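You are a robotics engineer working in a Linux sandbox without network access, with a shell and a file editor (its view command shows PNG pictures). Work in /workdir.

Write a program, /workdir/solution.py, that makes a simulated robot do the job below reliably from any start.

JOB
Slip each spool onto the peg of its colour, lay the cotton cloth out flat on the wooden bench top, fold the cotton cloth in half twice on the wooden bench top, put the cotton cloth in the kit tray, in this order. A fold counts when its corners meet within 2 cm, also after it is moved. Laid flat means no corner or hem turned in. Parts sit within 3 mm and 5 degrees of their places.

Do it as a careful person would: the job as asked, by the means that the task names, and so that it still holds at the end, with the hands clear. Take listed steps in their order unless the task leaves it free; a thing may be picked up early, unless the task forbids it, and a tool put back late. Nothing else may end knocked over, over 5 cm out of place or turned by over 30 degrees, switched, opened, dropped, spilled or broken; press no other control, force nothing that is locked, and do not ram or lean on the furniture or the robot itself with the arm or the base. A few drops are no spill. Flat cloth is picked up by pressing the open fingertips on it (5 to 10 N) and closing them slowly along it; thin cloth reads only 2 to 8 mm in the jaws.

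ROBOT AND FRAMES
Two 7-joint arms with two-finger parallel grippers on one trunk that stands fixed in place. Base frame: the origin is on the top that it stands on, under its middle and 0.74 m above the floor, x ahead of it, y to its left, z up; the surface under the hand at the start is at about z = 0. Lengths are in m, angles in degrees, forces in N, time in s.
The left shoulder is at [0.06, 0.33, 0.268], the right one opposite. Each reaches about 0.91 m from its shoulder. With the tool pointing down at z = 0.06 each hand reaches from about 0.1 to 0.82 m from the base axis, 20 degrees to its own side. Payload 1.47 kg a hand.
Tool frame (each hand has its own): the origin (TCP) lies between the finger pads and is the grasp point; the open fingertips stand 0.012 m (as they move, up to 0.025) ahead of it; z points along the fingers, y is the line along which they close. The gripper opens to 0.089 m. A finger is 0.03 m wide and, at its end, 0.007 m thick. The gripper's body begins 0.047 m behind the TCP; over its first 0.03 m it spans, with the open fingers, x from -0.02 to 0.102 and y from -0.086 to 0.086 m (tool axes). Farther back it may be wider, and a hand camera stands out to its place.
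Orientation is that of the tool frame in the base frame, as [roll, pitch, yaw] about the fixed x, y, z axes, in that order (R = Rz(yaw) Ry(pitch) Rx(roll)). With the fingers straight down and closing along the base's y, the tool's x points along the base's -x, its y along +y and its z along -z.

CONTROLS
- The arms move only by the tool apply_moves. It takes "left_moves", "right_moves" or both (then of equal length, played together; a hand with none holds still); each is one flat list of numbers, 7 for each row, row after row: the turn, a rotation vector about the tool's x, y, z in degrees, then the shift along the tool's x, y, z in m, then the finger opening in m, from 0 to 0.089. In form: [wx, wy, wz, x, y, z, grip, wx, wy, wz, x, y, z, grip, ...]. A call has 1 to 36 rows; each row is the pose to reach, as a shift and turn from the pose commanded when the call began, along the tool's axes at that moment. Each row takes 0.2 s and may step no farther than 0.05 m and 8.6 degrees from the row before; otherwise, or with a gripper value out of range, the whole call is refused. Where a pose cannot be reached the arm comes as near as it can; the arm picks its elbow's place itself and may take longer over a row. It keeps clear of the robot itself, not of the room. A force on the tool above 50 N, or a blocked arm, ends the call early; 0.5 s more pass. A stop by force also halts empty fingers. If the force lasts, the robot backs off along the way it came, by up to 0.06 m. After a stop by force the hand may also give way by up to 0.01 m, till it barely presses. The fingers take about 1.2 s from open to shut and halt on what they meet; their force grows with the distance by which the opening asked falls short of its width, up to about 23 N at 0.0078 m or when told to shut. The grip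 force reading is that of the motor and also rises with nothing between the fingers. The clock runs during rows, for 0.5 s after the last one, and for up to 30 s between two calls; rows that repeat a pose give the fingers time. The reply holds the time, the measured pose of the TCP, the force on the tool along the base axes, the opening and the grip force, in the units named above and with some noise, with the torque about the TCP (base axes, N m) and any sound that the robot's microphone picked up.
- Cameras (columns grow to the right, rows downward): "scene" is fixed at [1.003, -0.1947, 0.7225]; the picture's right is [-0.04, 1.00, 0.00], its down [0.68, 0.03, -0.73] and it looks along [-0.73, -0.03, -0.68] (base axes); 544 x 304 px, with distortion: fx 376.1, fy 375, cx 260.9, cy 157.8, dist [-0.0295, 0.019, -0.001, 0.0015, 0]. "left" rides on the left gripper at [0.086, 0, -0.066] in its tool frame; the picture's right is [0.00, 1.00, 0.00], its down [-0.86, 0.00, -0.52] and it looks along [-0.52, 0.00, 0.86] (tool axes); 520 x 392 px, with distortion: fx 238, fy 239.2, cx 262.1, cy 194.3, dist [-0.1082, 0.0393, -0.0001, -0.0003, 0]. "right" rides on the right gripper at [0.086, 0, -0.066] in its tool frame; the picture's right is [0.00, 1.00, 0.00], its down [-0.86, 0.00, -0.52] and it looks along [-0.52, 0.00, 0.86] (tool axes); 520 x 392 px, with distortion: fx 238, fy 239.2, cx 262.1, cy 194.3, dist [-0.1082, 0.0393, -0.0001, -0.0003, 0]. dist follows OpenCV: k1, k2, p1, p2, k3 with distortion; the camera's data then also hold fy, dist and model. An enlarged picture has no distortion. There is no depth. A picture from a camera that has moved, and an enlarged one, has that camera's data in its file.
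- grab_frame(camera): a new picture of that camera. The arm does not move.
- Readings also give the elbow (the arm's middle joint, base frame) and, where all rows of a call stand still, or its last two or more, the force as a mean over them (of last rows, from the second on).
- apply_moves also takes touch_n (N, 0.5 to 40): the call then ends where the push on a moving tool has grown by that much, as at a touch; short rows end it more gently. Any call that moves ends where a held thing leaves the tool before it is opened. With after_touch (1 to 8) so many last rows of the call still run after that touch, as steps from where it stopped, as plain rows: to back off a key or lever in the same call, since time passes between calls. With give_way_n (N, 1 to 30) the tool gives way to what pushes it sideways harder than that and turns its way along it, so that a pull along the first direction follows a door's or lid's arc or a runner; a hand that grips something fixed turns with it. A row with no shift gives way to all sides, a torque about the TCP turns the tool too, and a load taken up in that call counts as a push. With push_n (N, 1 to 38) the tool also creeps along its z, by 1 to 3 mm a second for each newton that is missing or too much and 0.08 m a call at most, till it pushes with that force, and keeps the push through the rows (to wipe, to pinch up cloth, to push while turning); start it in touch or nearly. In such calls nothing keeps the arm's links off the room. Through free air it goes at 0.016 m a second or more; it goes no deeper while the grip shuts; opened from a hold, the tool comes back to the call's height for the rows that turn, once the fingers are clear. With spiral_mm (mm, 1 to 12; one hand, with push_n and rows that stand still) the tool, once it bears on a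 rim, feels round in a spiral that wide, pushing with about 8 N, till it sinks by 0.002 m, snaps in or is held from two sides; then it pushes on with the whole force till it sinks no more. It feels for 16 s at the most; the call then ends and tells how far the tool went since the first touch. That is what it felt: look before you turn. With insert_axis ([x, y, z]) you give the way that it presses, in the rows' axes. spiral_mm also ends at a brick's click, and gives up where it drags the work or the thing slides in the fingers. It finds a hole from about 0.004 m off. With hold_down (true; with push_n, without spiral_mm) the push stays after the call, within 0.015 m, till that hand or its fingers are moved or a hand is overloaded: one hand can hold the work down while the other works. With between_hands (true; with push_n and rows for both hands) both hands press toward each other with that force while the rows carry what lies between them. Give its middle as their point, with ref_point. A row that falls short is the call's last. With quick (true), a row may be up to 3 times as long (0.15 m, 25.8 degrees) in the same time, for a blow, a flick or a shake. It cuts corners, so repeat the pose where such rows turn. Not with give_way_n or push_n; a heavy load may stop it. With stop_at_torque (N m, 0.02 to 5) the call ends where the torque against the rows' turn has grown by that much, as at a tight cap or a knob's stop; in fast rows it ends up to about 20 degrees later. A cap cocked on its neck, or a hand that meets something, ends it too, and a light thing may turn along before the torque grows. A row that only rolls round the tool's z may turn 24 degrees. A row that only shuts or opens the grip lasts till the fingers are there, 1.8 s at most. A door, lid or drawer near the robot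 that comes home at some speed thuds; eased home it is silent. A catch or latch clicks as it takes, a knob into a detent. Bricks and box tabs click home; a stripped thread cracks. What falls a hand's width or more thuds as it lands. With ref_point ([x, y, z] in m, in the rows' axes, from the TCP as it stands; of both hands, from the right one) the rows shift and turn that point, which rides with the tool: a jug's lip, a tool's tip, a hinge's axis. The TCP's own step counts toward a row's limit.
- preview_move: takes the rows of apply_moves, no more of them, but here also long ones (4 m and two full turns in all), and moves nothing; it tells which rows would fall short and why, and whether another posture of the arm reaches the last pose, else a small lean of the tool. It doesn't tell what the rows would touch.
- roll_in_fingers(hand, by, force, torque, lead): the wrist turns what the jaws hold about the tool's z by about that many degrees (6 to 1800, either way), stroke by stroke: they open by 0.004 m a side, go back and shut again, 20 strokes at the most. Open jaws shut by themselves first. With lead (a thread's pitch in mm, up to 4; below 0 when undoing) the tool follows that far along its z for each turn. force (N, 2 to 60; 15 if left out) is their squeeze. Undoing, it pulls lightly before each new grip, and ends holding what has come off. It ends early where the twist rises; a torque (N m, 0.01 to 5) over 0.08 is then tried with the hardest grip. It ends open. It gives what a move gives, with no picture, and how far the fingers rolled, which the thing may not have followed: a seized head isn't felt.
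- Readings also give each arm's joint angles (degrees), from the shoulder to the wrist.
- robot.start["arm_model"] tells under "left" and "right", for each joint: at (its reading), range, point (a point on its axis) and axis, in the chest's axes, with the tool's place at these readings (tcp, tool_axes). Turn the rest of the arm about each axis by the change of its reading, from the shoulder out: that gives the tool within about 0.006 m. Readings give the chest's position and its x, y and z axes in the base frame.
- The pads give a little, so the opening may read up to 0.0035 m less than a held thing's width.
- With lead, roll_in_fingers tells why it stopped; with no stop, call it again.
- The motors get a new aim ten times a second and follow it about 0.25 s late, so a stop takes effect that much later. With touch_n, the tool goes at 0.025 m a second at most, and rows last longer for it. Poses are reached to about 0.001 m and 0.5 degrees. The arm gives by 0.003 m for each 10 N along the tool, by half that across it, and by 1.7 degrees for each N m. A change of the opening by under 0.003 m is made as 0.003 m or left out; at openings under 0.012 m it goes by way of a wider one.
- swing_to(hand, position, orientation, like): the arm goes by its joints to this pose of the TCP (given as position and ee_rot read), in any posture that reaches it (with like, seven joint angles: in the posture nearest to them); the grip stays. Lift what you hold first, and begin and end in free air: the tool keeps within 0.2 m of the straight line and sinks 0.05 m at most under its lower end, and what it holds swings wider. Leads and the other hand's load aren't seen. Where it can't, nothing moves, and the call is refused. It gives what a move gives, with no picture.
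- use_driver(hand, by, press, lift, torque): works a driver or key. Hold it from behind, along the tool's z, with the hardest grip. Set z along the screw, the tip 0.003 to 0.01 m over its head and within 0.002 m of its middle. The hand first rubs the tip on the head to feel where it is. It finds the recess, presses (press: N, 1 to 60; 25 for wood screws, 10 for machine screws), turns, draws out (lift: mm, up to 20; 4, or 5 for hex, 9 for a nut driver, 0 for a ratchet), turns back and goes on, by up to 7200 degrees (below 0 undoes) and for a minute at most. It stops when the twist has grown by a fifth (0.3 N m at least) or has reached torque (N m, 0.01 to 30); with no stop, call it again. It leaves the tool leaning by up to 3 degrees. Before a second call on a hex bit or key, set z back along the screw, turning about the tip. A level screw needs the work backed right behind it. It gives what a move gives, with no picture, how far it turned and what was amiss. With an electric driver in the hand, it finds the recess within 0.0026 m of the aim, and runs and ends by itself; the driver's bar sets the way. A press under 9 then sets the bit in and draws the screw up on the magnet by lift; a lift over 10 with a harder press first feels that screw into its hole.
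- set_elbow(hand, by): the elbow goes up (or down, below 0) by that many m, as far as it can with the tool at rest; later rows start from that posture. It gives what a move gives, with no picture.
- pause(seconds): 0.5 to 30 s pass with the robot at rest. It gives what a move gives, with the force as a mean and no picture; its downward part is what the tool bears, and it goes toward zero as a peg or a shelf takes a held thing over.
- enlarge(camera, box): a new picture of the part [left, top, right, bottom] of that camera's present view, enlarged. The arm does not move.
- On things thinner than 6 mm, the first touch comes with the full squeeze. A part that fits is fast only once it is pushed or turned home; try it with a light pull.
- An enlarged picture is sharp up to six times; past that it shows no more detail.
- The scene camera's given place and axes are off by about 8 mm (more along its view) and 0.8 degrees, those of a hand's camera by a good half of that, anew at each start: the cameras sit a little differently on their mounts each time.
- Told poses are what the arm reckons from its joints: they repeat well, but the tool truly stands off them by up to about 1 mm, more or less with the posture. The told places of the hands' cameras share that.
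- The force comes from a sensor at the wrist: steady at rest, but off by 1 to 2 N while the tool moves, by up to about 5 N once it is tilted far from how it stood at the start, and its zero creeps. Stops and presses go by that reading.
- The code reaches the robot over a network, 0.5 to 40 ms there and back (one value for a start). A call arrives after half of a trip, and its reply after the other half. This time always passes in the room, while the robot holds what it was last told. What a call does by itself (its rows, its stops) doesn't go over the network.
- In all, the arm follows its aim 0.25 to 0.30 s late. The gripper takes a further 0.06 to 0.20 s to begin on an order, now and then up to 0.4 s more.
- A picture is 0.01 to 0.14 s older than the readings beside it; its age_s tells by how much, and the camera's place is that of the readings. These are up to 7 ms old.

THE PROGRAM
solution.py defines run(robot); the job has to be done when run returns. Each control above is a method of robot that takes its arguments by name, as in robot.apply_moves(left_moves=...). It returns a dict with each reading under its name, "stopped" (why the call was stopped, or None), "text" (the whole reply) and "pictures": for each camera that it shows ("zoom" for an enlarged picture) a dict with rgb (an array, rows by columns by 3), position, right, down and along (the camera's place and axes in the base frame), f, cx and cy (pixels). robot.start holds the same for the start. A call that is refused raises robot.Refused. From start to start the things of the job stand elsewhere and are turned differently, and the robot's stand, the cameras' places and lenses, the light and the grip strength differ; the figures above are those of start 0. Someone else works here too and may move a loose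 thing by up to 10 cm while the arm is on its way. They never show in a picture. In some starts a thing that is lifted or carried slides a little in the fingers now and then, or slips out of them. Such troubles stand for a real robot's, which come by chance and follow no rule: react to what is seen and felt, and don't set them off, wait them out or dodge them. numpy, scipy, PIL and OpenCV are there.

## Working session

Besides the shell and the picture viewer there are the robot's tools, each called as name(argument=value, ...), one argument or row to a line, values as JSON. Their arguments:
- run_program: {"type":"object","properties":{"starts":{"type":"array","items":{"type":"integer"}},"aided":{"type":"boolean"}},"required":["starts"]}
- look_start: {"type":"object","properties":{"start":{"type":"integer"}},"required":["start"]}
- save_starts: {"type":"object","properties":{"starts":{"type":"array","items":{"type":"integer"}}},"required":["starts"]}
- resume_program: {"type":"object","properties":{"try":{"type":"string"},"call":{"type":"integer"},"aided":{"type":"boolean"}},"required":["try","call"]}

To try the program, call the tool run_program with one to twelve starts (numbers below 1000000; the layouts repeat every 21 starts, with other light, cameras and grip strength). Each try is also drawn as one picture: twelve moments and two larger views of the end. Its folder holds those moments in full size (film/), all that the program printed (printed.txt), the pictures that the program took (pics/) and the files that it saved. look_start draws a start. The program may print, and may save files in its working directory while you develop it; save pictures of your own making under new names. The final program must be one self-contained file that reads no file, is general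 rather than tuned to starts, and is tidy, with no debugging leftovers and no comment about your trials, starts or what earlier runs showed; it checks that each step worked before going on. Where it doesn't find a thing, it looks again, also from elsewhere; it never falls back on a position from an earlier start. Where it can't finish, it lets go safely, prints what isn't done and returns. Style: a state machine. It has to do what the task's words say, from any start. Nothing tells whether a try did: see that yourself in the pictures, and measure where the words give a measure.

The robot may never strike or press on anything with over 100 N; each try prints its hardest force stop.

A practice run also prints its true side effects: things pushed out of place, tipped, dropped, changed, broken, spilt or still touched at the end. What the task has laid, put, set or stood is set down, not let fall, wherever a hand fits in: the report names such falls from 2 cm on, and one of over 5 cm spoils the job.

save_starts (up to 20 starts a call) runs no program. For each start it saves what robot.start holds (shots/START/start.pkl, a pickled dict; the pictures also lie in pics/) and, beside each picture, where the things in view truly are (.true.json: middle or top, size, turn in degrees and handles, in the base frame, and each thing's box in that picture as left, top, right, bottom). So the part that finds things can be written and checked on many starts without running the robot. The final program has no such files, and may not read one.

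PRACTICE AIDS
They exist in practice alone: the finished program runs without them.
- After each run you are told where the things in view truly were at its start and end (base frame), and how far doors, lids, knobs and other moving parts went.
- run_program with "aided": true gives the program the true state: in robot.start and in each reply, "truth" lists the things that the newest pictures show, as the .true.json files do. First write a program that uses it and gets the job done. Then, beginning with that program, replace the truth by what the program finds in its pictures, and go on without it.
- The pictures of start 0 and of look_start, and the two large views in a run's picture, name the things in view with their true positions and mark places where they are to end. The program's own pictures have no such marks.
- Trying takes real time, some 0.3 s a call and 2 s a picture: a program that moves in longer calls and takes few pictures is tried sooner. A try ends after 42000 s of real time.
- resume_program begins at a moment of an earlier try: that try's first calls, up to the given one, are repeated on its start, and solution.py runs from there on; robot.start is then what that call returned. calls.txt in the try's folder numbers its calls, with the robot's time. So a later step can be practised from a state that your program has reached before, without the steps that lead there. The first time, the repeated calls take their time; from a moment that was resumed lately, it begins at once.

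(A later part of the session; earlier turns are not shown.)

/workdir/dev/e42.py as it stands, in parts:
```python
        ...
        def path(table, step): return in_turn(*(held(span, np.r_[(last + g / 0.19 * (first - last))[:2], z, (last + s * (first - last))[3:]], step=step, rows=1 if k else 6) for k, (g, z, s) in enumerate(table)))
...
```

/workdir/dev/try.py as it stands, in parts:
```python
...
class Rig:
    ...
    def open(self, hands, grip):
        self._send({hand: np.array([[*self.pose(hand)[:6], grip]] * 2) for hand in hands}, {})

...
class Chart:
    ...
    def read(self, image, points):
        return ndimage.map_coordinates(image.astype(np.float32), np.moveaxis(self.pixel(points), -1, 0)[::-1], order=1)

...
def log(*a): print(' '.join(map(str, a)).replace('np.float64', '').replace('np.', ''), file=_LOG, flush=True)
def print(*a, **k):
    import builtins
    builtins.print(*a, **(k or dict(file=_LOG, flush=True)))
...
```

View /workdir/dev/v.png

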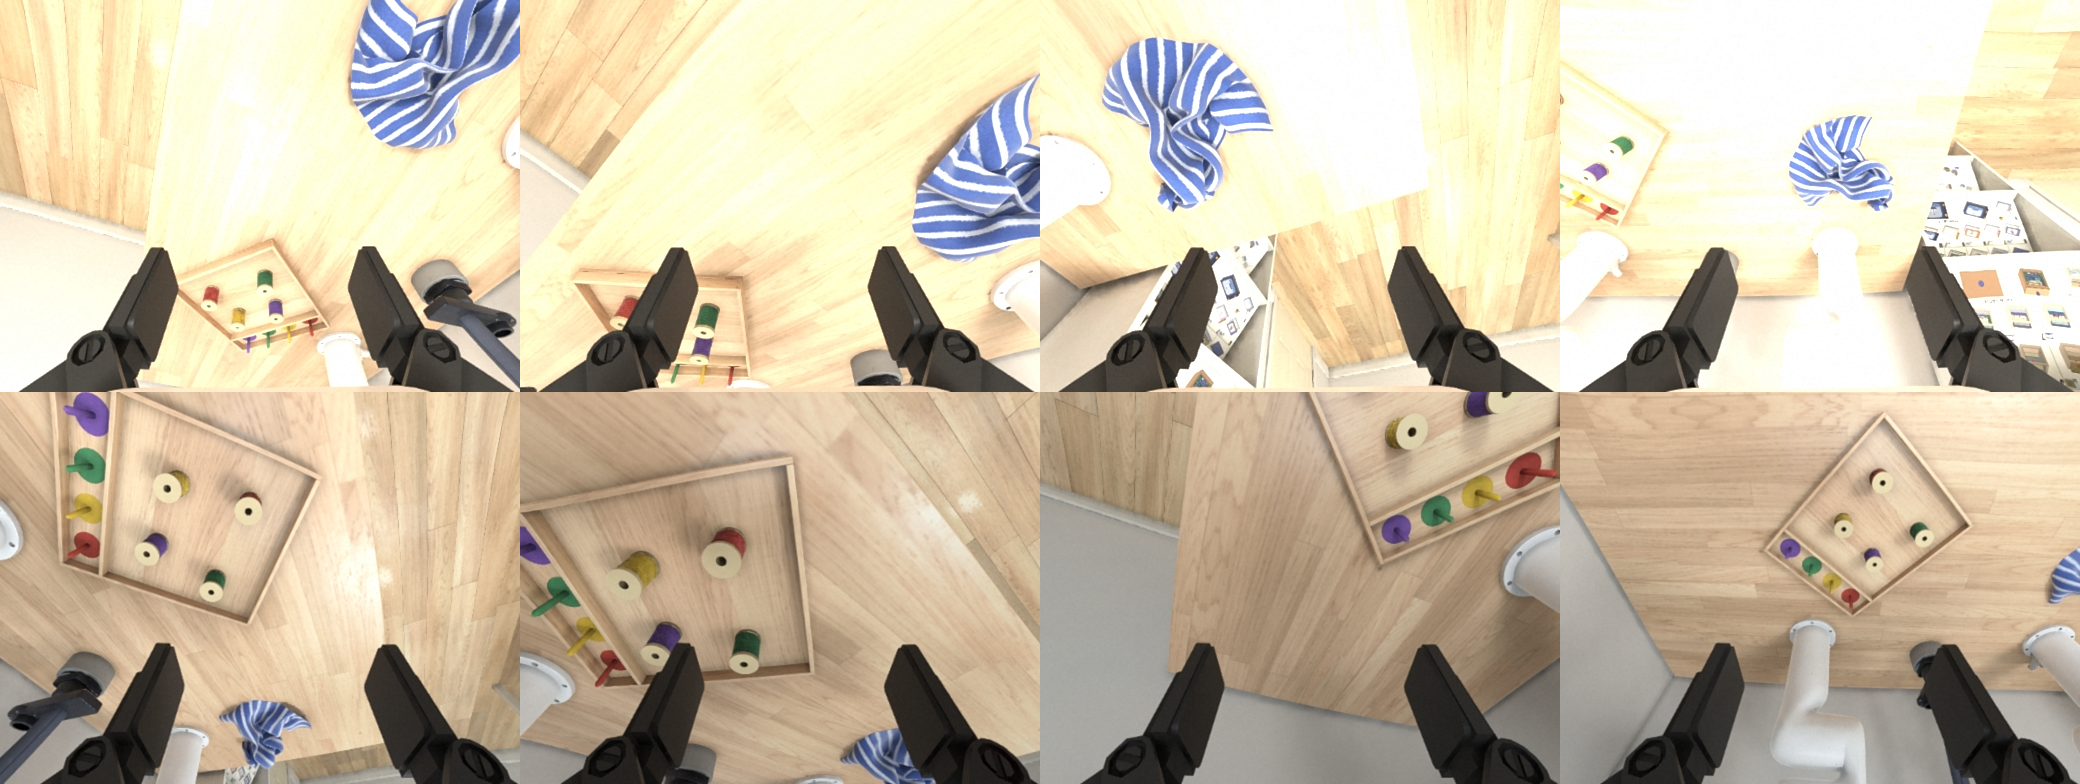

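```bash
cd /workdir; cat src/c_kit.py src/d_outline.py src/f_spools.py
```

```text
# ---------------------------------------------------------------- finding the tray and the spools

COLOURS = {'purple': (0.11, 0.72), 'green': (-0.62, -0.12), 'yellow': (0.01, -0.61), 'red': (0.62, 0.08)}
CREAM = (-0.1, 0.02)
TRAY_FLOOR, SPOOL_TOP = 0.006, 0.048
PEG_PITCH = 0.06


def fit_circle(chart, inner, centre, radius, slack):
    """The middle of a circle of about this radius within which `inner` is high."""
    rays = np.array([towards(a) for a in range(0, 360, 6)])
    for reach in (slack, slack / 2):
        radii = radius + np.linspace(-reach, reach, 41)
        fall = -np.gradient(chart.read(inner, centre + rays[:, None] * radii[:, None]), axis=1)
        edge, terms = radii[fall.argmax(1)], np.c_[rays, np.ones(len(rays))]
        weight = sharp = np.clip(fall.max(1), 1e-6, np.median(fall.max(1)) + 1e-6)
        for _ in range(8):
            fit = np.linalg.lstsq(terms * weight[:, None], edge * weight, rcond=None)[0]
            weight = sharp / np.hypot(1, (terms @ fit - edge) / 0.0003)
        centre, radius = centre + fit[:2], fit[2]
    return centre


def find_spools(view, centre, half, z=SPOOL_TOP):
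    """Upright spools with their top at this height: an even cream ring round a dark hole."""
    chart = Chart(centre, half, float(np.clip(half / 200, 0.0004, 0.0012)))
    rgb, inside = view.sample(chart.points, z)
    light = np.log(blur(rgb, 0.7).min(-1))
    ring = chart.ring_mean(light, 0.0075, 0.0135)
    rough = np.sqrt(np.maximum(chart.ring_mean(light ** 2, 0.0075, 0.0135) - ring ** 2, 0))
    cream = (off_tint(chart.ring_mean(rgb, 0.0075, 0.0135), CREAM) < 0.15) & (chart.ring_mean(inside, 0, 0.0135) > 0.99)
    score = np.minimum(ring - chart.ring_mean(light, 0, 0.004), 0.9) - 3 * rough
    return [fit_circle(chart, -blur(np.exp(light), 1), point, 0.005, 0.0025) for point in chart.peaks(score * cream, 0.15, 0.02)]


def find_discs(view, centre, half):
    """The coloured discs at the feet of empty pegs, as (place, colour)."""
    chart = Chart(centre, half, float(np.clip(half / 150, 0.0005, 0.0015)))
    rgb = blur(view.sample(chart.points, TRAY_FLOOR + 0.001)[0], 1)
    found = []
    for colour, wanted in COLOURS.items():
        match = off_tint(rgb, wanted) < 0.3
        score = chart.ring_mean(match, 0, 0.018) - chart.ring_mean(match, 0.024, 0.03)
        for point in chart.peaks(score, 0.72, 0.03):
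            found.append((fit_circle(chart, tint(rgb) @ unit(wanted), point, 0.021, 0.004), colour))
    return found


def twine_colour(view, spot):
    """The colour on the side of an upright spool that faces the camera, or None."""
    facing = bearing(view.position[:2] - spot)
    around = np.array([[spot + 0.014 * towards(facing + a) for a in range(-50, 51, 5)]] * 12)
    rgb = view.sample(around, np.linspace(TRAY_FLOOR + 0.006, SPOOL_TOP - 0.01, 12)[:, None])[0]
    shares = {colour: np.mean(off_tint(rgb, wanted) < 0.33) for colour, wanted in COLOURS.items()}
    colour = max(shares, key=shares.get)
    return colour if shares[colour] > 0.3 else None


def find_toppled(view, centre, half, colour, peg):
    """The middle of a spool of this colour that lies on its side away from its peg, and the likelier heading of its axis."""
    chart = Chart(centre, half, half / 200)
    twine = off_tint(blur(view.sample(chart.points, TRAY_FLOOR + 0.02)[0], 1), COLOURS[colour]) < 0.33
    twine = opened(twine & (np.linalg.norm(chart.points - peg, axis=-1) > 0.03), 0.004 / chart.step).astype(np.uint8)
    for contour in sorted(cv2.findContours(twine, cv2.RETR_EXTERNAL, cv2.CHAIN_APPROX_NONE)[0], key=cv2.contourArea, reverse=True):
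        if 0.0005 < cv2.contourArea(contour) * chart.step ** 2 < 0.002:
            box = chart.place(cv2.boxPoints(cv2.minAreaRect(contour)))
            return box.mean(0), bearing(max(np.diff(box, axis=0), key=np.linalg.norm))
    raise Trouble(f'the {colour} spool is not in view')


class Tray:
    """The kit tray, placed by its row of pegs. `across` points from the pegs to the large compartment."""

    def __init__(self, pegs, colours, across):
        self.pegs, self.colours = dict(zip(colours, pegs)), colours
        self.along = unit(pegs[-1] - pegs[0])
        self.across = perp(self.along) * np.sign(perp(self.along) @ across)
        self.row = np.mean(pegs, axis=0)
        self.centre = self.row + 0.1275 * self.across
        self.bay = self.row + 0.159 * self.across
        self.filled, self.loose = [], []

    def distance(self, points):
        """How far these points are outside the tray."""
        local = np.abs((np.asarray(points) - self.centre) @ np.array([self.along, self.across]).T)
        return np.linalg.norm(np.maximum(local - [0.131, 0.161], 0), axis=-1)

    def holds(self, points):
        """Whether all of these points are in the large compartment."""
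        return np.abs((points - self.bay) @ np.array([self.along, self.across]).T).max() < 0.138

    def rim_balls(self):
        """The rim, as rows of place and radius."""
        corners = self.centre + np.array([[1, 1], [-1, 1], [-1, -1], [1, -1]]) * [0.128, 0.158] @ [self.along, self.across]
        rim = np.vstack([np.linspace(a, b, 30, endpoint=False) for a, b in zip(corners, np.roll(corners, 1, axis=0))])
        return [[*point, 0.014, 0.008] for point in rim]

    def spool_balls(self):
        return [[*peg, 0.036, 0.02] for peg in self.pegs.values()]


def find_tray(view, centre, half, before=None):
    """The tray with its filled pegs and loose spools, or None. `before` tells the colours of pegs that are covered."""
    spools = find_spools(view, centre, half)
    marks = [(point, colour) for point, colour in find_discs(view, centre, half) if all(dist(point, s) > 0.012 for s in spools)]
    marks += [(point, None) for point in spools if before]
    best, most = None, 2.5
    for ((a, _), (b, _)), (i, j) in itertools.product(itertools.permutations(marks, 2), itertools.combinations(range(4), 2)):
        if abs(dist(a, b) - (j - i) * PEG_PITCH) > 0.01:
            continue
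        slots = a + np.outer(np.arange(4) - i, (b - a) / (j - i))
        hits = {k: mark for k, slot in enumerate(slots) for mark in marks if dist(mark[0], slot) < 0.007}
        colours = before.colours if before else [colour for _, colour in hits.values()]
        if len(set(colours)) < 4 or any(colour not in (None, colours[k]) for k, (_, colour) in hits.items()):
            continue
        step, first = np.polyfit(list(hits), [point for point, _ in hits.values()], 1)
        pegs = first + np.outer(np.arange(4) - 1.5, unit(step) * PEG_PITCH) + 1.5 * step
        loose = [s for s in spools if np.linalg.norm(pegs - s, axis=1).min() > 0.007]
        if before:
            side = perp(step) * np.sign(perp(before.along) @ before.across)
            worth = len(hits) - dist(pegs, list(before.pegs.values()))
        else:
            side, worth = sum((s - first for s in loose), np.zeros(2)), len(hits) * bool(loose)
        if worth > most:
            best, most = Tray(pegs, colours, side), worth
            best.filled, best.loose = [colours[k] for k, (_, colour) in hits.items() if colour is None], loose
    return best


# ---------------------------------------------------------------- finding the cloth

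BLUE = (-0.35, 0.62)
SIZE = 0.355

Corner = collections.namedtuple('Corner', 'place index inward onward clean')
Corner.__doc__ = """A point of the outline, with the directions of the outline before and after it, both leading away from it."""


def fit_line(points):
    """A point and a direction; strays count little."""
    line = cv2.fitLine((points * 1000).astype(np.float32), cv2.DIST_FAIR, 1.0, 0.01, 0.01).ravel().astype(float)
    return line[2:] / 1000, line[:2] * np.sign(line[:2] @ (points[-1] - points[0]) + 1e-12)


def crossing(first, second):
    (a, u), (b, v) = first, second
    return a + u * ((b - a) @ perp(v)) / (u @ perp(v))


def cloth_mask(chart, view):
    """Where blue cloth and its white stripes are, and where the picture shows nothing of the bench.

    Glaring wood looks white too, so what is overexposed or wider than a stripe counts as cloth only where other cloth lies around it.
    """
    rgb, inside = view.sample(chart.points, 0.003)
    rgb = blur(rgb, 0.6)
    red, blue = np.moveaxis(tint(rgb), -1, 0)
    dyed = opened((blue - red > 0.68) & (red < -0.15) & (blue > 0.35), 1)
    black = opened((rgb[..., 2] < 0.45) & ~dyed, 0.004 / chart.step)
    near = cv2.dilate(dyed.astype(np.uint8), disc(0.014 / chart.step)) > 0
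    overexposed = rgb * view.wood > 246
    glare = overexposed[..., 0] | opened((blue - red > 0.2) & (rgb[..., 1] > 1.1), 0.008 / chart.step)
    mask = near & ~black & ((blue - red > 0.3) & (red < -0.08) & (blue > 0.1) | overexposed[..., 2])
    mask &= closed(opened(mask & ~glare, 1), 0.018 / chart.step)
    return rgb, opened(mask, 1).astype(np.uint8), ~inside | black


class Cloth:
    """The cloth as seen from above: its outline (anticlockwise, a point each millimetre) and the run of its stripes."""

    def __init__(self, view, centre, half):
        self.view, self.chart = view, Chart(centre, half, max(0.001, half / 350))
        rgb, mask, hidden = cloth_mask(self.chart, view)
        contours = cv2.findContours(mask, cv2.RETR_EXTERNAL, cv2.CHAIN_APPROX_NONE)[0]
        contour = max(contours, key=cv2.contourArea, default=np.zeros((1, 1, 2), np.int32))
        self.area = cv2.contourArea(contour) * self.chart.step ** 2
        if self.area < 0.001:
            raise Trouble('the cloth is not in view')
        self.mask = cv2.drawContours(np.zeros_like(mask), [contour], -1, 1, -1)
        self.centre = self.chart.points[self.mask > 0].mean(0)
        line = ndimage.gaussian_filter1d(self.chart.place(contour[::-1, 0]), 1.2, axis=0, mode='wrap')
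        run = np.r_[0, np.cumsum(np.linalg.norm(np.diff(line, axis=0), axis=1))]
        self.outline = np.array([np.interp(np.arange(0, run[-1], 0.001), run, axis) for axis in line.T]).T
        hidden = cv2.dilate(np.pad(hidden[1:-1, 1:-1], 1, constant_values=True).astype(np.uint8), disc(4))
        self.cut = self.chart.read(hidden, self.outline) > 0
        self.white = blur(np.log(rgb[..., 0] / rgb[..., 2]), 0.8)
        down, right = np.gradient(self.white)
        core = cv2.erode(self.mask, disc(0.0055 / self.chart.step))
        self.flow = np.array([down ** 2 - right ** 2, -2 * down * right, down ** 2 + right ** 2]) * core

    def along(self, first, last):
        return self.outline[np.arange(first, last, np.sign(last - first)) % len(self.outline)]

    def inner(self, inset):
        """The points of the cloth that are this far within its outline."""
        return self.chart.points[cv2.erode(self.mask, disc(inset / self.chart.step)) > 0]

    def stripes(self, centre, radius):
        """The direction of the stripes near this place, and how well they agree on it (0 to 1)."""
        near = cv2.circle(np.zeros_like(self.mask), np.round(self.chart.pixel(centre)).astype(int), int(radius / self.chart.step), 1, -1)
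        flow = self.flow[:, near > 0].sum(1)
        return towards(bearing(flow) / 2), np.hypot(*flow[:2]) / (flow[2] + 1e-9)

    def corners(self):
        """The points where the outline turns. A clean one is square, with straight edges and stripes along one of them."""
        before, after = (np.roll(self.outline, k, axis=0) - self.outline for k in (20, -20))
        angle = np.degrees(np.arctan2(after[:, 0] * before[:, 1] - after[:, 1] * before[:, 0], np.sum(after * before, axis=1))) % 360
        found = []
        for i in np.flatnonzero((angle < 140) & (angle == ndimage.minimum_filter1d(angle, 31, mode='wrap'))):
            if self.cut[np.arange(i - 25, i + 25) % len(self.cut)].any():
                continue
            arms = [self.along(i + 5 * way, i + 42 * way) for way in (-1, 1)]
            lines = [fit_line(arm) for arm in arms]
            (_, inward), (_, onward) = lines
            crooked = max(np.std((arm - point) @ perp(way)) for arm, (point, way) in zip(arms, lines))
            run, even = self.stripes(self.outline[i] + 0.022 * (inward + onward), 0.02)
            askew = min(abs(run @ inward), abs(run @ onward))
            clean = even * np.exp(-(inward @ onward / 0.35) ** 2 - (crooked / 0.002) ** 2 - (askew / 0.35) ** 2)
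            place = crossing(*lines) if clean > 0.4 else self.outline[i]
            found.append(Corner(place, i, inward, onward, float(clean)))
        return found

    def hems(self):
        """Pairs of corners that may end one hem, as (worth, first, second). Stripes meet a hem squarely or run along it."""
        count = len(self.outline)
        tangent = np.roll(self.outline, -5, axis=0) - np.roll(self.outline, 5, axis=0)
        doubled = 2 * np.arctan2(tangent[:, 1], tangent[:, 0])
        flow = [self.chart.read(blur(part, 0.005 / self.chart.step), self.outline) for part in self.flow]
        square = -(flow[0] * np.cos(doubled) + flow[1] * np.sin(doubled)) / (flow[2] + 1e-9)
        found, whole = [], SIZE * 1000
        for a, b in itertools.permutations(self.corners(), 2):
            arc = np.arange(a.index, a.index + (b.index - a.index) % count) % count
            if dist(a.place, b.place) > 0.11:
                across = np.sum(square[arc]) / whole
                length = 0.6 * np.exp(-((len(arc) - whole) / 30) ** 2) - 0.6 * max(len(arc) - 380, 0) / 100
                found.append((a.clean + b.clean + max(1.3 * across, -across) + length, a, b))
        return found

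    def frame(self):
        """The four straight edges nearest to the outline: their crossings (anticlockwise), and how far the outline falls short of each."""
        box = cv2.boxPoints(cv2.minAreaRect((self.outline * 1000).astype(np.float32))) / 1000
        nearest = sorted(np.linalg.norm(self.outline - corner, axis=1).argmin() for corner in box)
        lines = []
        for first, last in zip(nearest, nearest[1:] + [nearest[0] + len(self.outline)]):
            if last - first < 40:
                return None
            lines.append(fit_line(self.along(first + 10, last - 10)))
        if any(abs(lines[k - 1][1] @ lines[k][1]) > 0.5 for k in range(4)):
            return None
        corners = np.array([crossing(lines[k - 1], lines[k]) for k in range(4)])
        return corners, np.array([np.linalg.norm(self.outline - corner, axis=1).min() for corner in corners])

    def flawed_hems(self):
        """The hems of a nearly flat cloth, as (worth, first, second): the more of their corners is missing, the more they are worth."""
        places, gaps = self.frame() or ([], [])
        corners = []
        for k, (place, gap) in enumerate(zip(places, gaps)):
            inward, onward = unit(places[k - 1] - place), unit(places[k - 3] - place)
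            corners.append(Corner(place + 0.6 * gap * unit(inward + onward), k, inward, onward, 1.0))
        return [(60 * (gaps[k - 1] + gaps[k]), corners[k - 1], corners[k]) for k in range(len(corners))]

    def rectangle(self, short, long, fault, droop=0.0):
        """The corners (anticlockwise), if the outline keeps within `fault` of a rectangle whose sides lie in these ranges.

        An end that droops may make the sides look shorter.
        """
        frame = self.frame()
        if frame is None or self.cut.any():
            return None
        corners, gaps = frame
        sides = np.roll(corners, 1, axis=0) - corners
        lengths = np.sort(np.linalg.norm(sides, axis=1))
        fits = short[0] - droop <= lengths[0] and lengths[1] <= short[1] and long[0] - droop <= lengths[2] and lengths[3] <= long[1]
        astray = np.min([np.abs((self.outline - corner) @ perp(unit(side))) for corner, side in zip(corners, sides)], axis=0)
        return corners if fits and max(gaps.max(), astray.max()) <= fault else None


def hanging_depth(view, left, right):
    """How far down the cloth hangs between these two fingertips."""
    places, step = np.linspace(left[:2], right[:2], 100), 0.003
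    heights = np.arange(left[2], 0.0, -step)
    rgb = blur(view.sample(np.broadcast_to(places, (len(heights), *places.shape)), heights[:, None])[0], 1)
    red, green, blue = np.moveaxis(rgb * view.wood, -1, 0)
    dyed = closed((blue > 1.12 * red) & (blue > 1.06 * green) | (blue > 0.95 * red) & (rgb[..., 1] < 0.8), 7)
    blobs = ndimage.label(dyed)[0]
    cloth = dyed & (blobs == np.bincount(blobs.ravel(), dyed.ravel()).argmax())
    return np.median((cloth * (left[2] + step - heights[:, None])).max(0))


def rear_edge(view, near):
    """The x of the cloth's rear edge, a little to the left of this corner."""
    chart = Chart(near + [0.008, 0.02], [0.022, 0.012], 0.001)
    rgb = view.sample(chart.points, 0.0)[0]
    covered = (rgb[..., 2] > 1.5 * rgb[..., 0]).mean(0) > 0.4
    return chart.points[0, covered.argmax(), 0] if covered.any() else near[0]


# ---------------------------------------------------------------- putting spools on pegs

class Spools:
    """Heights here are those of the middle of the finger pads."""
    LOOK, CARRY, OVER_PEG, HOLD = 0.135, 0.104, 0.09, 0.04
    SEATED = 0.06
    JAWS = 0.056
    TILTS = range(0, 33, 4)
    TIP_UP = 76

    def __init__(self, rig, place):
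        self.rig, self.place, self.eyes = rig, place, place.eyes
        self.hand = min(HANDS, key=lambda h: dist(rig.arm[h].base, place.tray.centre))

    def way(self, spot, z, tilt, **more):
        """The pads over this spot, with the fingers tilted towards the arm's base."""
        azimuth = self.rig.arm[self.hand].azimuth(spot)
        lean = -tilt * towards(azimuth)
        return dict(p=[*spot, z] - 0.012 * tool_axes(azimuth + 180, *lean)[:, 2], yaw=azimuth + 180, lean=lean, **more)

    def height(self):
        return self.rig.position(self.hand)[2] + 0.012 * self.rig.axes(self.hand)[2, 2]

    def tilt_for(self, *spots):
        """The least tilt with which the hand can go down at each of these spots in turn."""
        for tilt in self.TILTS:
            if self.rig.can({self.hand: [self.way(spot, z, tilt) for spot in spots for z in (self.CARRY, self.HOLD, self.CARRY + 0.01)]}):
                return tilt
        raise Trouble('a spool or its peg is out of reach')

    def holds(self):
        return self.rig.grip[self.hand] < 0.01 and 0.026 < self.rig.width(self.hand) < 0.04

    def mount(self, spot):
        """Takes the spool that stands at about this spot to the peg of its colour."""
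        rig, hand = self.rig, self.hand
        if not any(self.place.alone(hand, self.way(spot, self.LOOK, tilt, grip=self.JAWS)) for tilt in self.TILTS):
            raise Trouble('a spool is out of reach')
        view = self.eyes.close(hand, spot, 0.035, (TRAY_FLOOR, SPOOL_TOP))
        spot = min(find_spools(view, spot, 0.035), key=lambda seen: dist(seen, spot), default=None)
        colour = None if spot is None else twine_colour(view, spot)
        if colour is None:
            raise Trouble('the spool is not where it was')
        tilt = self.tilt_for(spot, self.place.tray.pegs[colour])
        rig.go({hand: [self.way(spot, self.CARRY, tilt), self.way(spot, 0.068, tilt, step=0.02)]})
        rig.go({hand: self.way(spot, self.HOLD, tilt, step=0.005)}, touch_n=7)
        rig.move({hand: dict(grip=0.0)})
        try:
            self.deliver(colour, tilt)
        except Trouble:
            self.put_down(tilt)
            raise
        rig.move({hand: dict(grip=0.045)})
        rig.go({hand: dict(z=self.CARRY + 0.012)})

    def deliver(self, colour, tilt):
        rig, hand = self.rig, self.hand
        for _ in range(3):
            if not self.holds():
                raise Trouble('no spool in the fingers')
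            peg = self.place.tray.pegs[colour]
            rig.go({hand: [dict(z=max(rig.position(hand)[2], self.CARRY + 0.012)), self.way(peg, self.CARRY, tilt)]})
            view = self.eyes.close(hand, peg, 0.04, (TRAY_FLOOR,))
            found = [seen for seen, own in find_discs(view, peg, 0.05) if own == colour]
            if not found:
                self.place.see_tray(hand, grip=0.0)
            elif self.slip_on(found[0], tilt):
                return
        raise Trouble('the spool does not go onto its peg')

    def slip_on(self, peg, tilt):
        rig, hand = self.rig, self.hand
        rig.go({hand: [self.way(peg, self.CARRY - 0.004, tilt), dict(rows=2)]})
        for force in (3, 9):
            if self.height() > self.SEATED:
                rig.move({hand: dict(z=0.05, step=0.004)}, touch_n=force)
        if self.height() > self.SEATED and self.holds():
            rig.move({hand: dict(rows=4)}, push_n=8, spiral_mm=5, insert_axis=(-rig.axes(hand)[2]).tolist())
        if self.HOLD + 0.004 < self.height() < 0.079:
            rig.move({hand: dict(z=0.05, step=0.004)}, touch_n=6)
        return self.holds() and self.height() < self.SEATED

    def put_down(self, tilt):
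        """Stands a spool that is still in the fingers on a free part of the tray's floor."""
        rig, hand, tray = self.rig, self.hand, self.place.tray
        if self.holds():
            spots = [tray.bay + 0.07 * (i * tray.along + j * tray.across) for i, j in itertools.product((-1, 0, 1), repeat=2)]
            spots.sort(key=lambda spot: -min([dist(spot, other) for other in tray.loose], default=0))
            for spot in spots:
                ways = [dict(z=max(rig.position(hand)[2], self.CARRY + 0.012)), self.way(spot, self.CARRY, tilt)]
                if rig.can({hand: ways}, {hand: dict(z=0.045)}):
                    rig.move({hand: ways})
                    break
            rig.move({hand: dict(z=0.045, step=0.005)}, touch_n=3)
        rig.move({hand: dict(grip=self.JAWS)})

    def stand_up(self, view, colour):
        """Takes a toppled spool round its twine, tips it upright by leaning the hand the other way, and stands it in the tray."""
        tray = self.place.tray
        spot, _ = find_toppled(view, tray.centre, 0.3, colour, tray.pegs[colour])
        spot, axis = find_toppled(self.place.look(spot, 0.06), spot, 0.06, colour, tray.pegs[colour])
        with self.rig.minding(tray.spool_balls()):
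            lean = self.take_toppled(spot, axis) or self.take_toppled(spot, axis + 90)
            if not lean:
                raise Trouble('the fingers did not get hold of the toppled spool')
            try:
                self.stand(self.TIP_UP - lean)
            except Trouble:
                self.put_down(0)
                raise

    def take_toppled(self, spot, axis):
        """Grips across this axis with the fingers leaning along it. Returns that lean if they hold the spool."""
        rig, hand = self.rig, self.hand
        for lean, yaw in itertools.product((28, 20, 14), (axis, axis + 180)):
            way = dict(tip=[*(spot + 0.005 * towards(yaw)), 0.011], yaw=yaw, lean=lean * towards(yaw), grip=self.JAWS, step=0.005)
            if self.place.alone(hand, at_height(way, 0.06), {hand: way}):
                rig.move({hand: way}, touch_n=4)
                rig.move({hand: dict(grip=0.0)})
                held = self.holds()
                rig.go({hand: [dict(grip=0.0 if held else self.JAWS), dict(z=0.1, step=0.02)]})
                return lean if held else None
        raise Trouble('the toppled spool is out of reach')

    def stand(self, lean):
        rig, hand, bay = self.rig, self.hand, self.place.tray.bay
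        for turn in (180, 135, -135, 90, -90, 45, -45, 25, -25):
            yaw = rig.arm[hand].azimuth(bay) + turn
            way = dict(tip=[*(bay - 0.04 * towards(yaw)), 0.01], yaw=yaw, lean=-lean * towards(yaw), step=0.004)
            off = {hand: [dict(grip=self.JAWS), dict(by=[*(0.03 * towards(yaw)), 0.045], step=0.015), dict(z=0.14)]}
            if self.place.alone(hand, at_height(way, 0.09), {hand: way}, off):
                rig.go({hand: at_height(way, 0.042, step=0.015)})
                rig.move({hand: way}, touch_n=3)
                rig.move({hand: dict(grip=self.JAWS)})
                return rig.go(off)
        raise Trouble('there is no way to stand the spool up')
```

```bash
cd /workdir; cat > /tmp/expo.py <<'E'
import glob,re,numpy as np,cv2,os
seen={}
for d in sorted(glob.glob('runs/*_start*'))+glob.glob('shots/*'):
    s=int(re.findall(r'\d+',d)[-1])
    if s in seen: continue
    fs=[f'{d}/pics/000_{c}.png' for c in('right','left','scene')]
    if not all(map(os.path.exists,fs)): continue
    o=[]
    for f in fs:
        im=cv2.imread(f)[...,::-1][:230]; o.append((round(float((im[...,0]>=250).mean()),2),round(float((im[...,1]>=250).mean()),2),int(np.median(im[...,1]))))
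    seen[s]=o
print(len(seen))
for k,n in enumerate(('right','left','scene')):
    print(n,[(s,o[k]) for s,o in sorted(seen.items(),key=lambda x:-x[1][k][2])[:14]]); print('  dark',[(s,o[k]) for s,o in sorted(seen.items(),key=lambda x:x[1][k][2])[:6]])
E
python3 /tmp/expo.py; ls shots/5 shots/5/pics
```

```text
156
right [(175, (0.87, 0.8, 255)), (132, (0.67, 0.21, 234)), (116, (0.72, 0.22, 232)), (118, (0.39, 0.11, 228)), (88, (0.85, 0.11, 226)), (21, (0.65, 0.15, 225)), (111, (0.7, 0.06, 224)), (120, (0.66, 0.03, 217)), (17, (0.62, 0.07, 215)), (29, (0.56, 0.01, 214)), (189, (0.28, 0.01, 213)), (27, (0.42, 0.03, 213)), (94, (0.26, 0.06, 212)), (78, (0.28, 0.03, 212))]
  dark [(31, (0.0, 0.0, 150)), (136, (0.0, 0.0, 151)), (126, (0.0, 0.0, 153)), (158, (0.0, 0.0, 157)), (172, (0.0, 0.0, 157)), (152, (0.0, 0.0, 159))]
left [(91, (0.78, 0.19, 221)), (183, (0.67, 0.14, 217)), (118, (0.43, 0.09, 208)), (132, (0.36, 0.04, 205)), (133, (0.16, 0.07, 203)), (141, (0.2, 0.01, 201)), (162, (0.22, 0.02, 201)), (172, (0.01, 0.02, 201)), (159, (0.28, 0.05, 200)), (157, (0.28, 0.03, 200)), (186, (0.48, 0.01, 199)), (116, (0.24, 0.01, 198)), (89, (0.45, 0.01, 198)), (92, (0.21, 0.03, 198))]
  dark [(126, (0.0, 0.0, 132)), (34, (0.0, 0.0, 143)), (110, (0.0, 0.0, 149)), (152, (0.0, 0.0, 151)), (35, (0.0, 0.0, 153)), (5, (0.0, 0.0, 154))]
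scene [(112, (0.45, 0.27, 211)), (103, (0.22, 0.11, 207)), (33, (0.07, 0.07, 199)), (25, (0.29, 0.13, 199)), (90, (0.13, 0.08, 196)), (107, (0.13, 0.05, 191)), (87, (0.14, 0.07, 190)), (140, (0.05, 0.04, 187)), (174, (0.16, 0.05, 186)), (124, (0.05, 0.06, 185)), (128, (0.04, 0.04, 185)), (131, (0.11, 0.08, 185)), (159, (0.08, 0.04, 185)), (2, (0.03, 0.01, 185))]
  dark [(151, (0.0, 0.0, 130)), (126, (0.0, 0.0, 134)), (3, (0.0, 0.0, 134)), (30, (0.0, 0.0, 138)), (142, (0.0, 0.0, 139)), (64, (0.04, 0.02, 143))]
shots/5:
pics
start.pkl

shots/5/pics:
000_left.json
000_left.png
000_left.true.json
000_right.json
000_right.png
000_right.true.json
000_scene.json
000_scene.png
000_scene.true.json
```

```bash
cd /workdir/dev; cat top.py | head -40; python3 top.py 052 8 0.5 174:75 174:94 174:113 174:132 174:151 174:170 174:189 174:204 174:227 174:246 174:265 174:284 174:303 174:322 174:341 174:360 174:378 174:397 174:416 174:435 174:454 174:473 174:492 174:515 174:534 174:557 174:576 174:595 174:613 174:631
```

```text
# top.py RUN cols scale start:call ...   rectified top views (x up, y left) with true corners
from vis import *
run,cols,sc=sys.argv[1],int(sys.argv[2]),float(sys.argv[3]); ims=[]; half=float(os.environ.get('HALF',0.23))
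for a in sys.argv[4:]:
    s,k=a.split(':'); f=glob.glob(f'/workdir/runs/{run}_start{s}/k{int(k):03d}_*.pkl')[0]; v=load(f)
    c=[t for t in v.truth if 'own_corners' in t][0]; C=np.array(c['own_corners']); mid=(C[:,:2].min(0)+C[:,:2].max(0))/2 if c['lies_open']>0.7 else np.array(c['centre'][:2])
    ch=Chart(mid,half,half/230,-90); im=show(v.sample(ch.points,0.003)[0])[::-1].copy()
    for i,p in enumerate(C):
        q=ch.pixel(p[:2]); q=(int(q[0]),int(im.shape[0]-1-q[1])); cv2.circle(im,q,3,(255,0,0),-1); cv2.putText(im,f'{i} z{round(p[2]*1000)}',(q[0]-14,q[1]-6),0,0.42,(200,0,0),1)
    cv2.putText(im,f"{a} open {c['lies_open']} top {c['top_z']}",(3,13),0,0.5,(0,0,0),1); ims.append(im)
montage(ims,cols,sc)
```

View /workdir/dev/v.png

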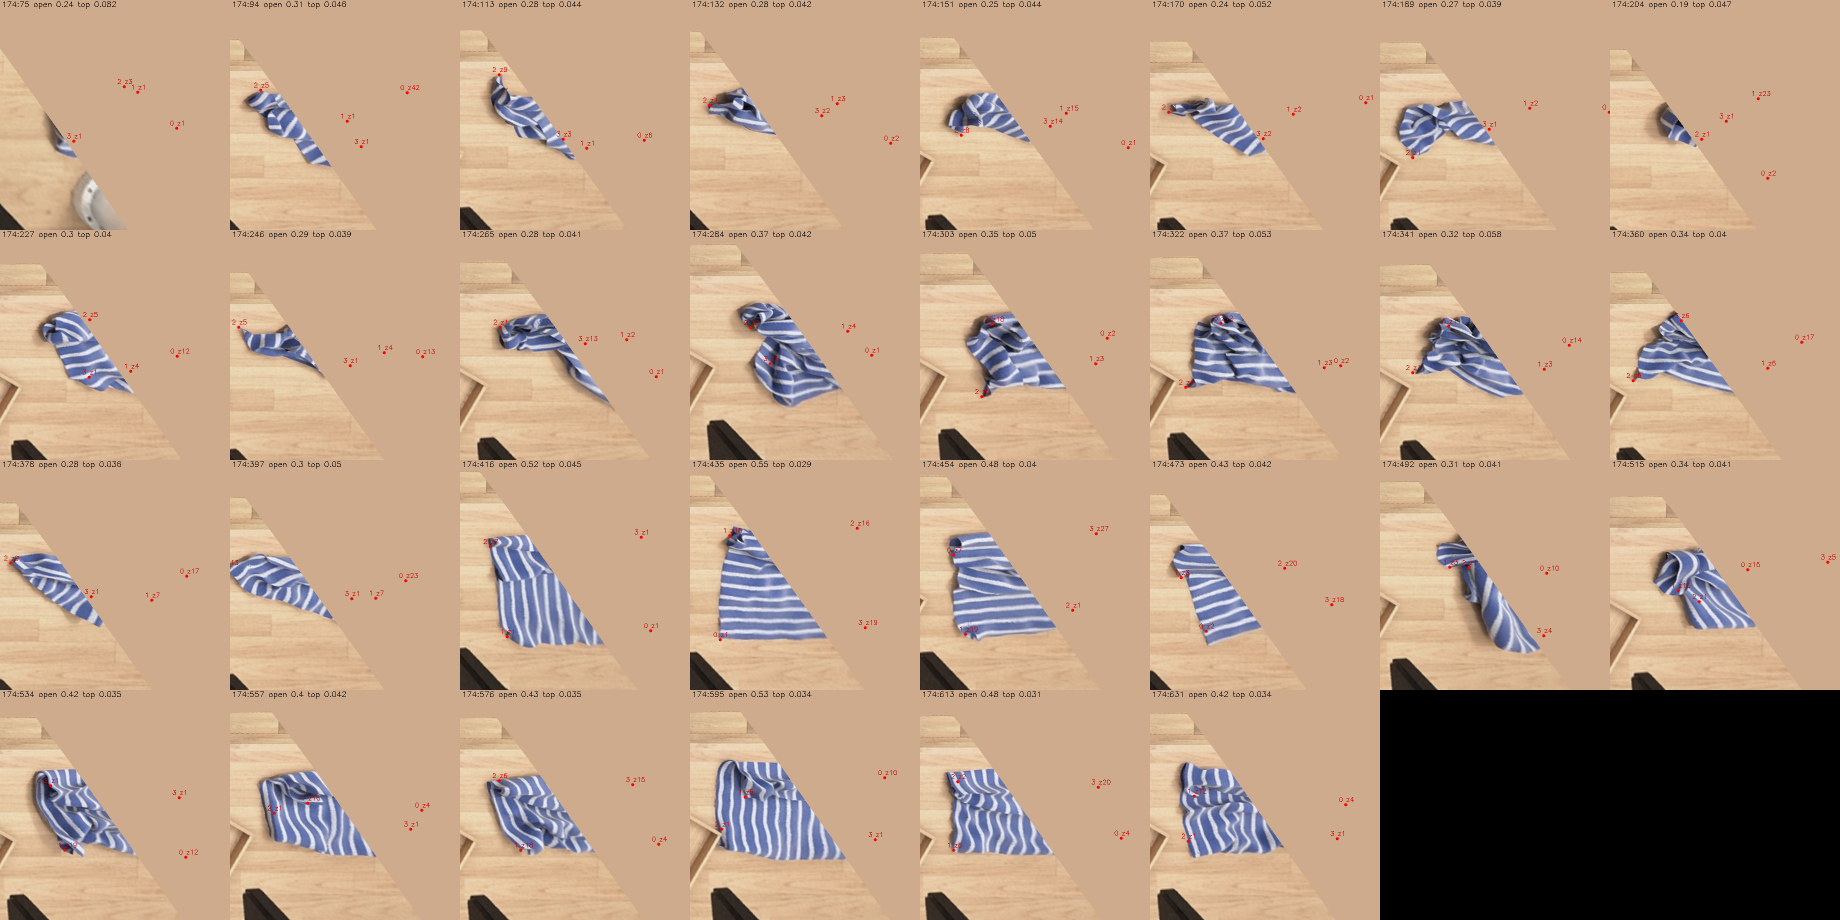

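```bash
cd /workdir/dev; a=$(ls ../runs/052_start174/k*_inspect0_right.pkl | sed 's/.*\/k0*\([0-9]*\)_.*/174:\1/'); echo $a; python3 top.py 052 8 0.55 $a
```

```text
174:74 174:93 174:112 174:131 174:150 174:169 174:188 174:203 174:226 174:245 174:264 174:283 174:302 174:321 174:340 174:359 174:377 174:396 174:415 174:434 174:453 174:472 174:491 174:514 174:533 174:556 174:575 174:594 174:612 174:630
```

View /workdir/dev/v.png

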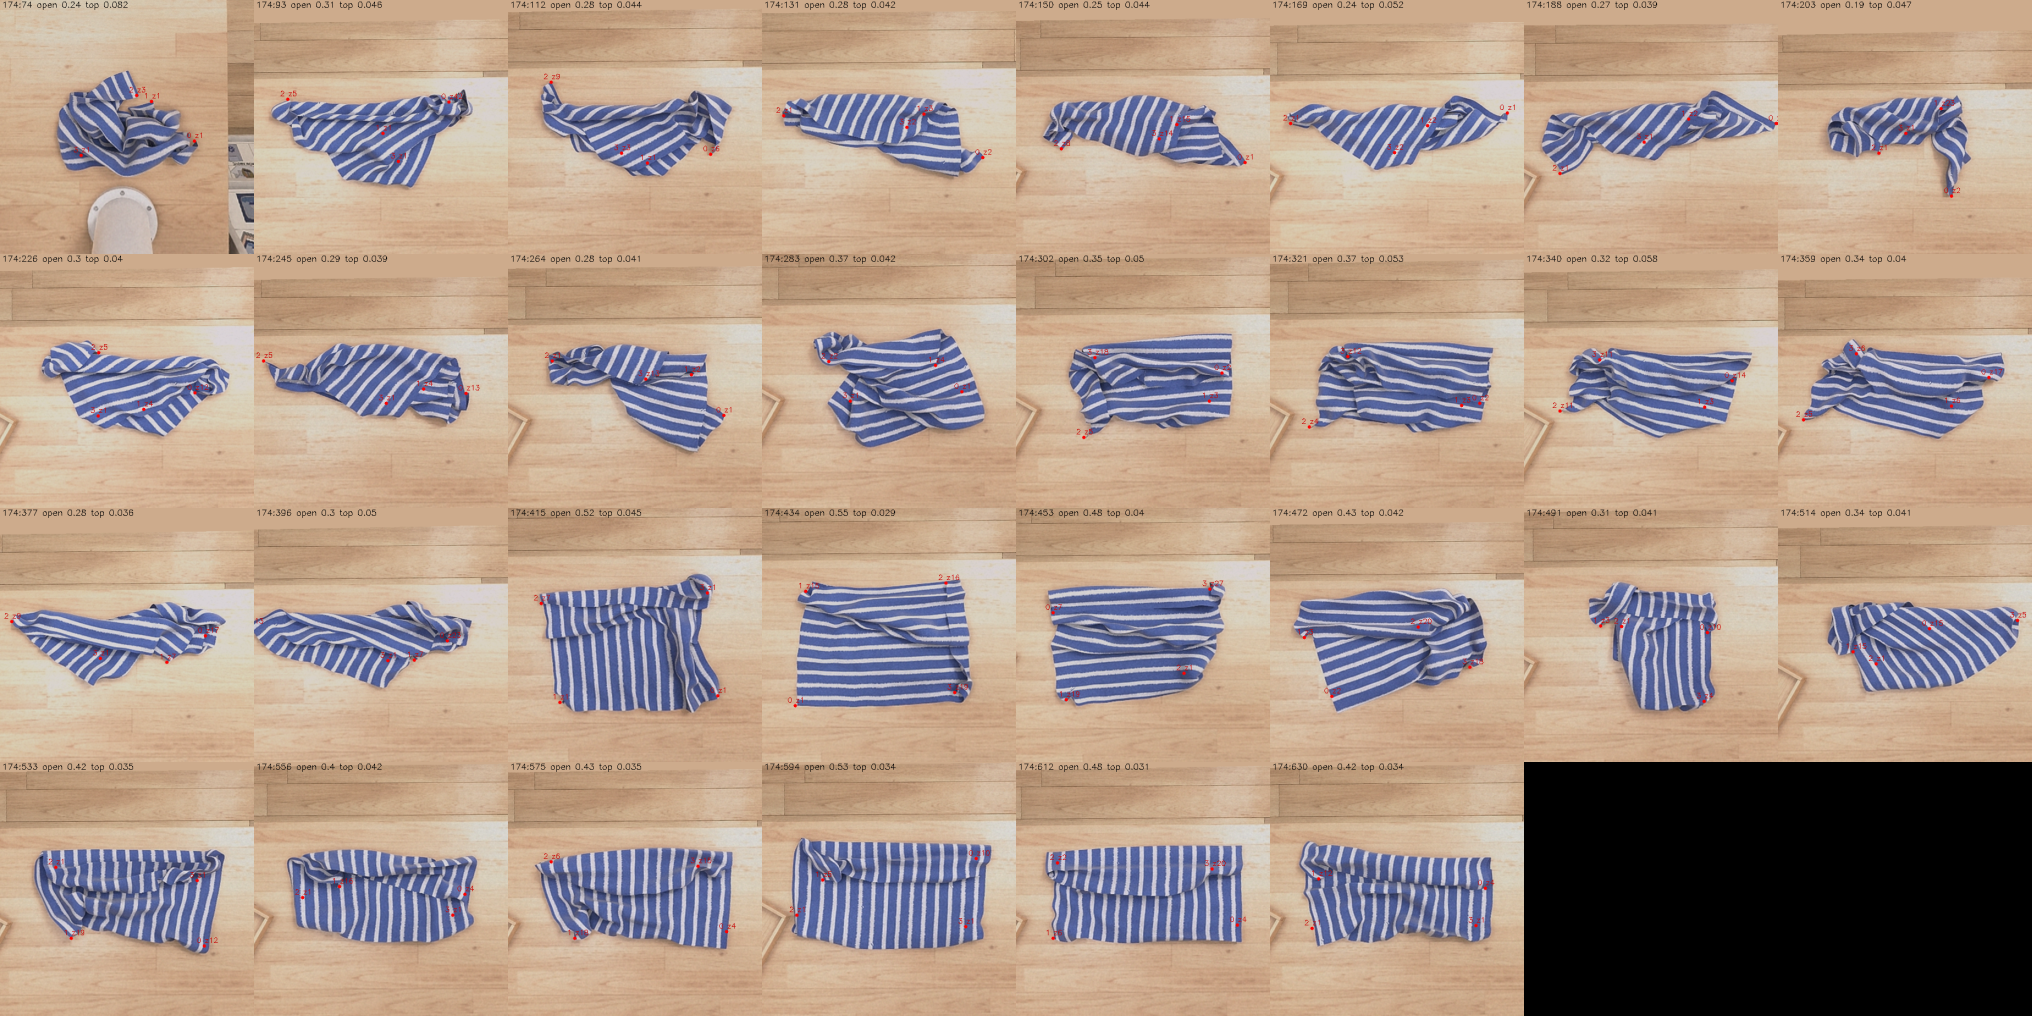

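```bash
cd /workdir; cat dev/seq.py | head -40; cat dev/vis.py; cat > /tmp/lays.py <<'E'
import sys,glob,re,numpy as np
tot=[]
for run in sys.argv[1:]:
    o=[]
    for d in sorted(glob.glob(f'/workdir/runs/{run}_start*')):
        s=int(d.split('start')[1]); L=open(d+'/log.txt').read()
        if 'STATE spread' not in L: continue
        pre=L.split('STATE smooth')[0]; n=pre.count('\nHANG'); ok='STATE smooth' in L
        o.append(f"{s}({s%21}):{n}{'' if ok else '+'}"); tot.append((n,s%21 in(6,15)))
    print(run,' '.join(o))
t=np.array(tot); print('mean',t[:,0].mean().round(2),'median',np.median(t[:,0]),'n',len(t),'short bench',t[t[:,1]==1,0],'hist',np.bincount(t[:,0]))
E
python3 /tmp/lays.py 041 043 044 045 049 052
```

```text
import sys,glob,re
run=sys.argv[1]; starts=sys.argv[2:]
for d in sorted(glob.glob(f'/workdir/runs/{run}_start*'),key=lambda d:int(d.split('start')[-1])):
    s=d.split('start')[-1]
    if starts and s not in starts: continue
    out=[];hang=''
    for l in open(d+'/log.txt'):
        w=l.split()
        if l.startswith('TRUE inspect'): out.append(f"[{w[3]}:{l.split('open')[1].split()[0]}"+(f"/{l.split('spread')[1].strip(' []'+chr(10)).split(', ')[w[1][-1]=='2']}" if w[1][-1]!='0' else '')+']')
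        elif l.startswith('HANG'): hang=f' H{float(w[1]):.2f},{w[3]}'
        elif l.startswith('LAY_BY (True'):
            m=eval(l[7:]); out.append(f"L{m[1]}({m[2][0][1]}{hang})")
        elif l.startswith('DRAW (True'): out.append(f"d({eval(l[5:])[2]})")
        elif l.startswith('TROUBLE'): out.append('!<'+l[8:].split(' [')[0][:45]+'>')
        elif l.startswith('CRASH'): out.append('CRASH')
        elif l.startswith('STATE') and w[1] not in ('inspect','spread','survey','feel_edge'): out.append(dict(haul='h',fold_once='F1',bring_out='b',fold_twice='F2',turn_round='R',stow='STOW',finish='FIN',smooth='sm',mount_spools='M').get(w[1],w[1]))
    last=[l for l in open(d+'/log.txt') if l.startswith('STATE')][-1].split()
    print(s,' '.join(out),'t',last[3],'real',last[5],'\n')
import pickle,glob,sys,os,numpy as np,cv2,time,json
ns={}
exec(''.join(open(f).read() for f in sorted(glob.glob('/workdir/src/*.py'))),ns); globals().update(ns)
np.set_printoptions(precision=3,suppress=True,linewidth=200)
def load(f,fix=None):
    d=pickle.load(open(f,'rb')); h=d.get('cam') or ('left' if 'left' in f[-10:] else 'right' if 'right' in f[-10:] else 'scene')
    w=wood_colour(d['pic']['rgb']); w=d.get('wood',np.array([205.,171,140])) if w is None else w
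    if fix is None: fix=d.get('fix',np.zeros(6))
    v=View(d['pic'],Rotation.from_euler('xyz',d['r'][h+'_ee_rot'],degrees=True).as_matrix() if h!='scene' else np.eye(3),w,fix); v.truth=d['truth']; v.r=d['r']; v.name=f; v.hand=h; return v
def dirs(run): return sorted(glob.glob(f'/workdir/runs/{run}_start*'),key=lambda d:int(d.split('start')[-1]))
def show(rgb): return np.ascontiguousarray(np.clip(rgb*[205,171,140],0,255).astype(np.uint8))
def montage(ims,cols,scale=1.0,path='/workdir/dev/v.png'):
    ims=[cv2.resize(np.clip(i,0,255).astype(np.uint8),None,fx=scale,fy=scale,interpolation=cv2.INTER_AREA) for i in ims]
    H=max(i.shape[0] for i in ims); W=max(i.shape[1] for i in ims)
    ims=[cv2.copyMakeBorder(i if i.ndim==3 else np.dstack([i]*3),0,H-i.shape[0],0,W-i.shape[1],0,0) for i in ims]
    while len(ims)%cols: ims.append(ims[0]*0)
    cv2.imwrite(path,np.vstack([np.hstack(ims[i:i+cols]) for i in range(0,len(ims),cols)])[...,::-1])
if os.path.exists('/workdir/dev/v.png'): os.remove('/workdir/dev/v.png')
041 105(0):7 106(1):1 107(2):3 108(3):2 110(5):2 111(6):15 112(7):1 113(8):2 115(10):1 117(12):1 124(19):1 272(20):1
043 126(0):3 127(1):1 128(2):2 131(5):2 132(6):10 133(7):1 134(8):2 137(11):3 138(12):1 140(14):1 141(15):29+ 150(3):15
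044 101(17):1 134(8):2 135(9):2 136(10):1 137(11):3 139(13):1 141(15):3 142(16):1 143(17):10 144(18):1 147(0):4 63(0):2
045 148(1):1 149(2):6 151(4):3 152(5):7 153(6):6 154(7):1 159(12):1 161(14):1 166(19):1 168(0):2 171(3):8 314(20):1
049 152(5):6 155(8):2 156(9):1 157(10):1 158(11):4 160(13):1 162(15):9 163(16):2 164(17):2 165(18):1 168(0):4 171(3):7
052 172(4):3 174(6):30+ 177(9):6 178(10):1 180(12):1 181(13):1 183(15):8 184(16):2 186(18):3 187(19):1 189(0):5
mean 3.9 median 2.0 n 71 short bench [15 10 29  3  6  9 30  8] hist [ 0 29 14  8  3  1  4  3  2  1  2  0  0  0  0  2  0  0  0  0  0  0  0  0
  0  0  0  0  0  1  1]
```

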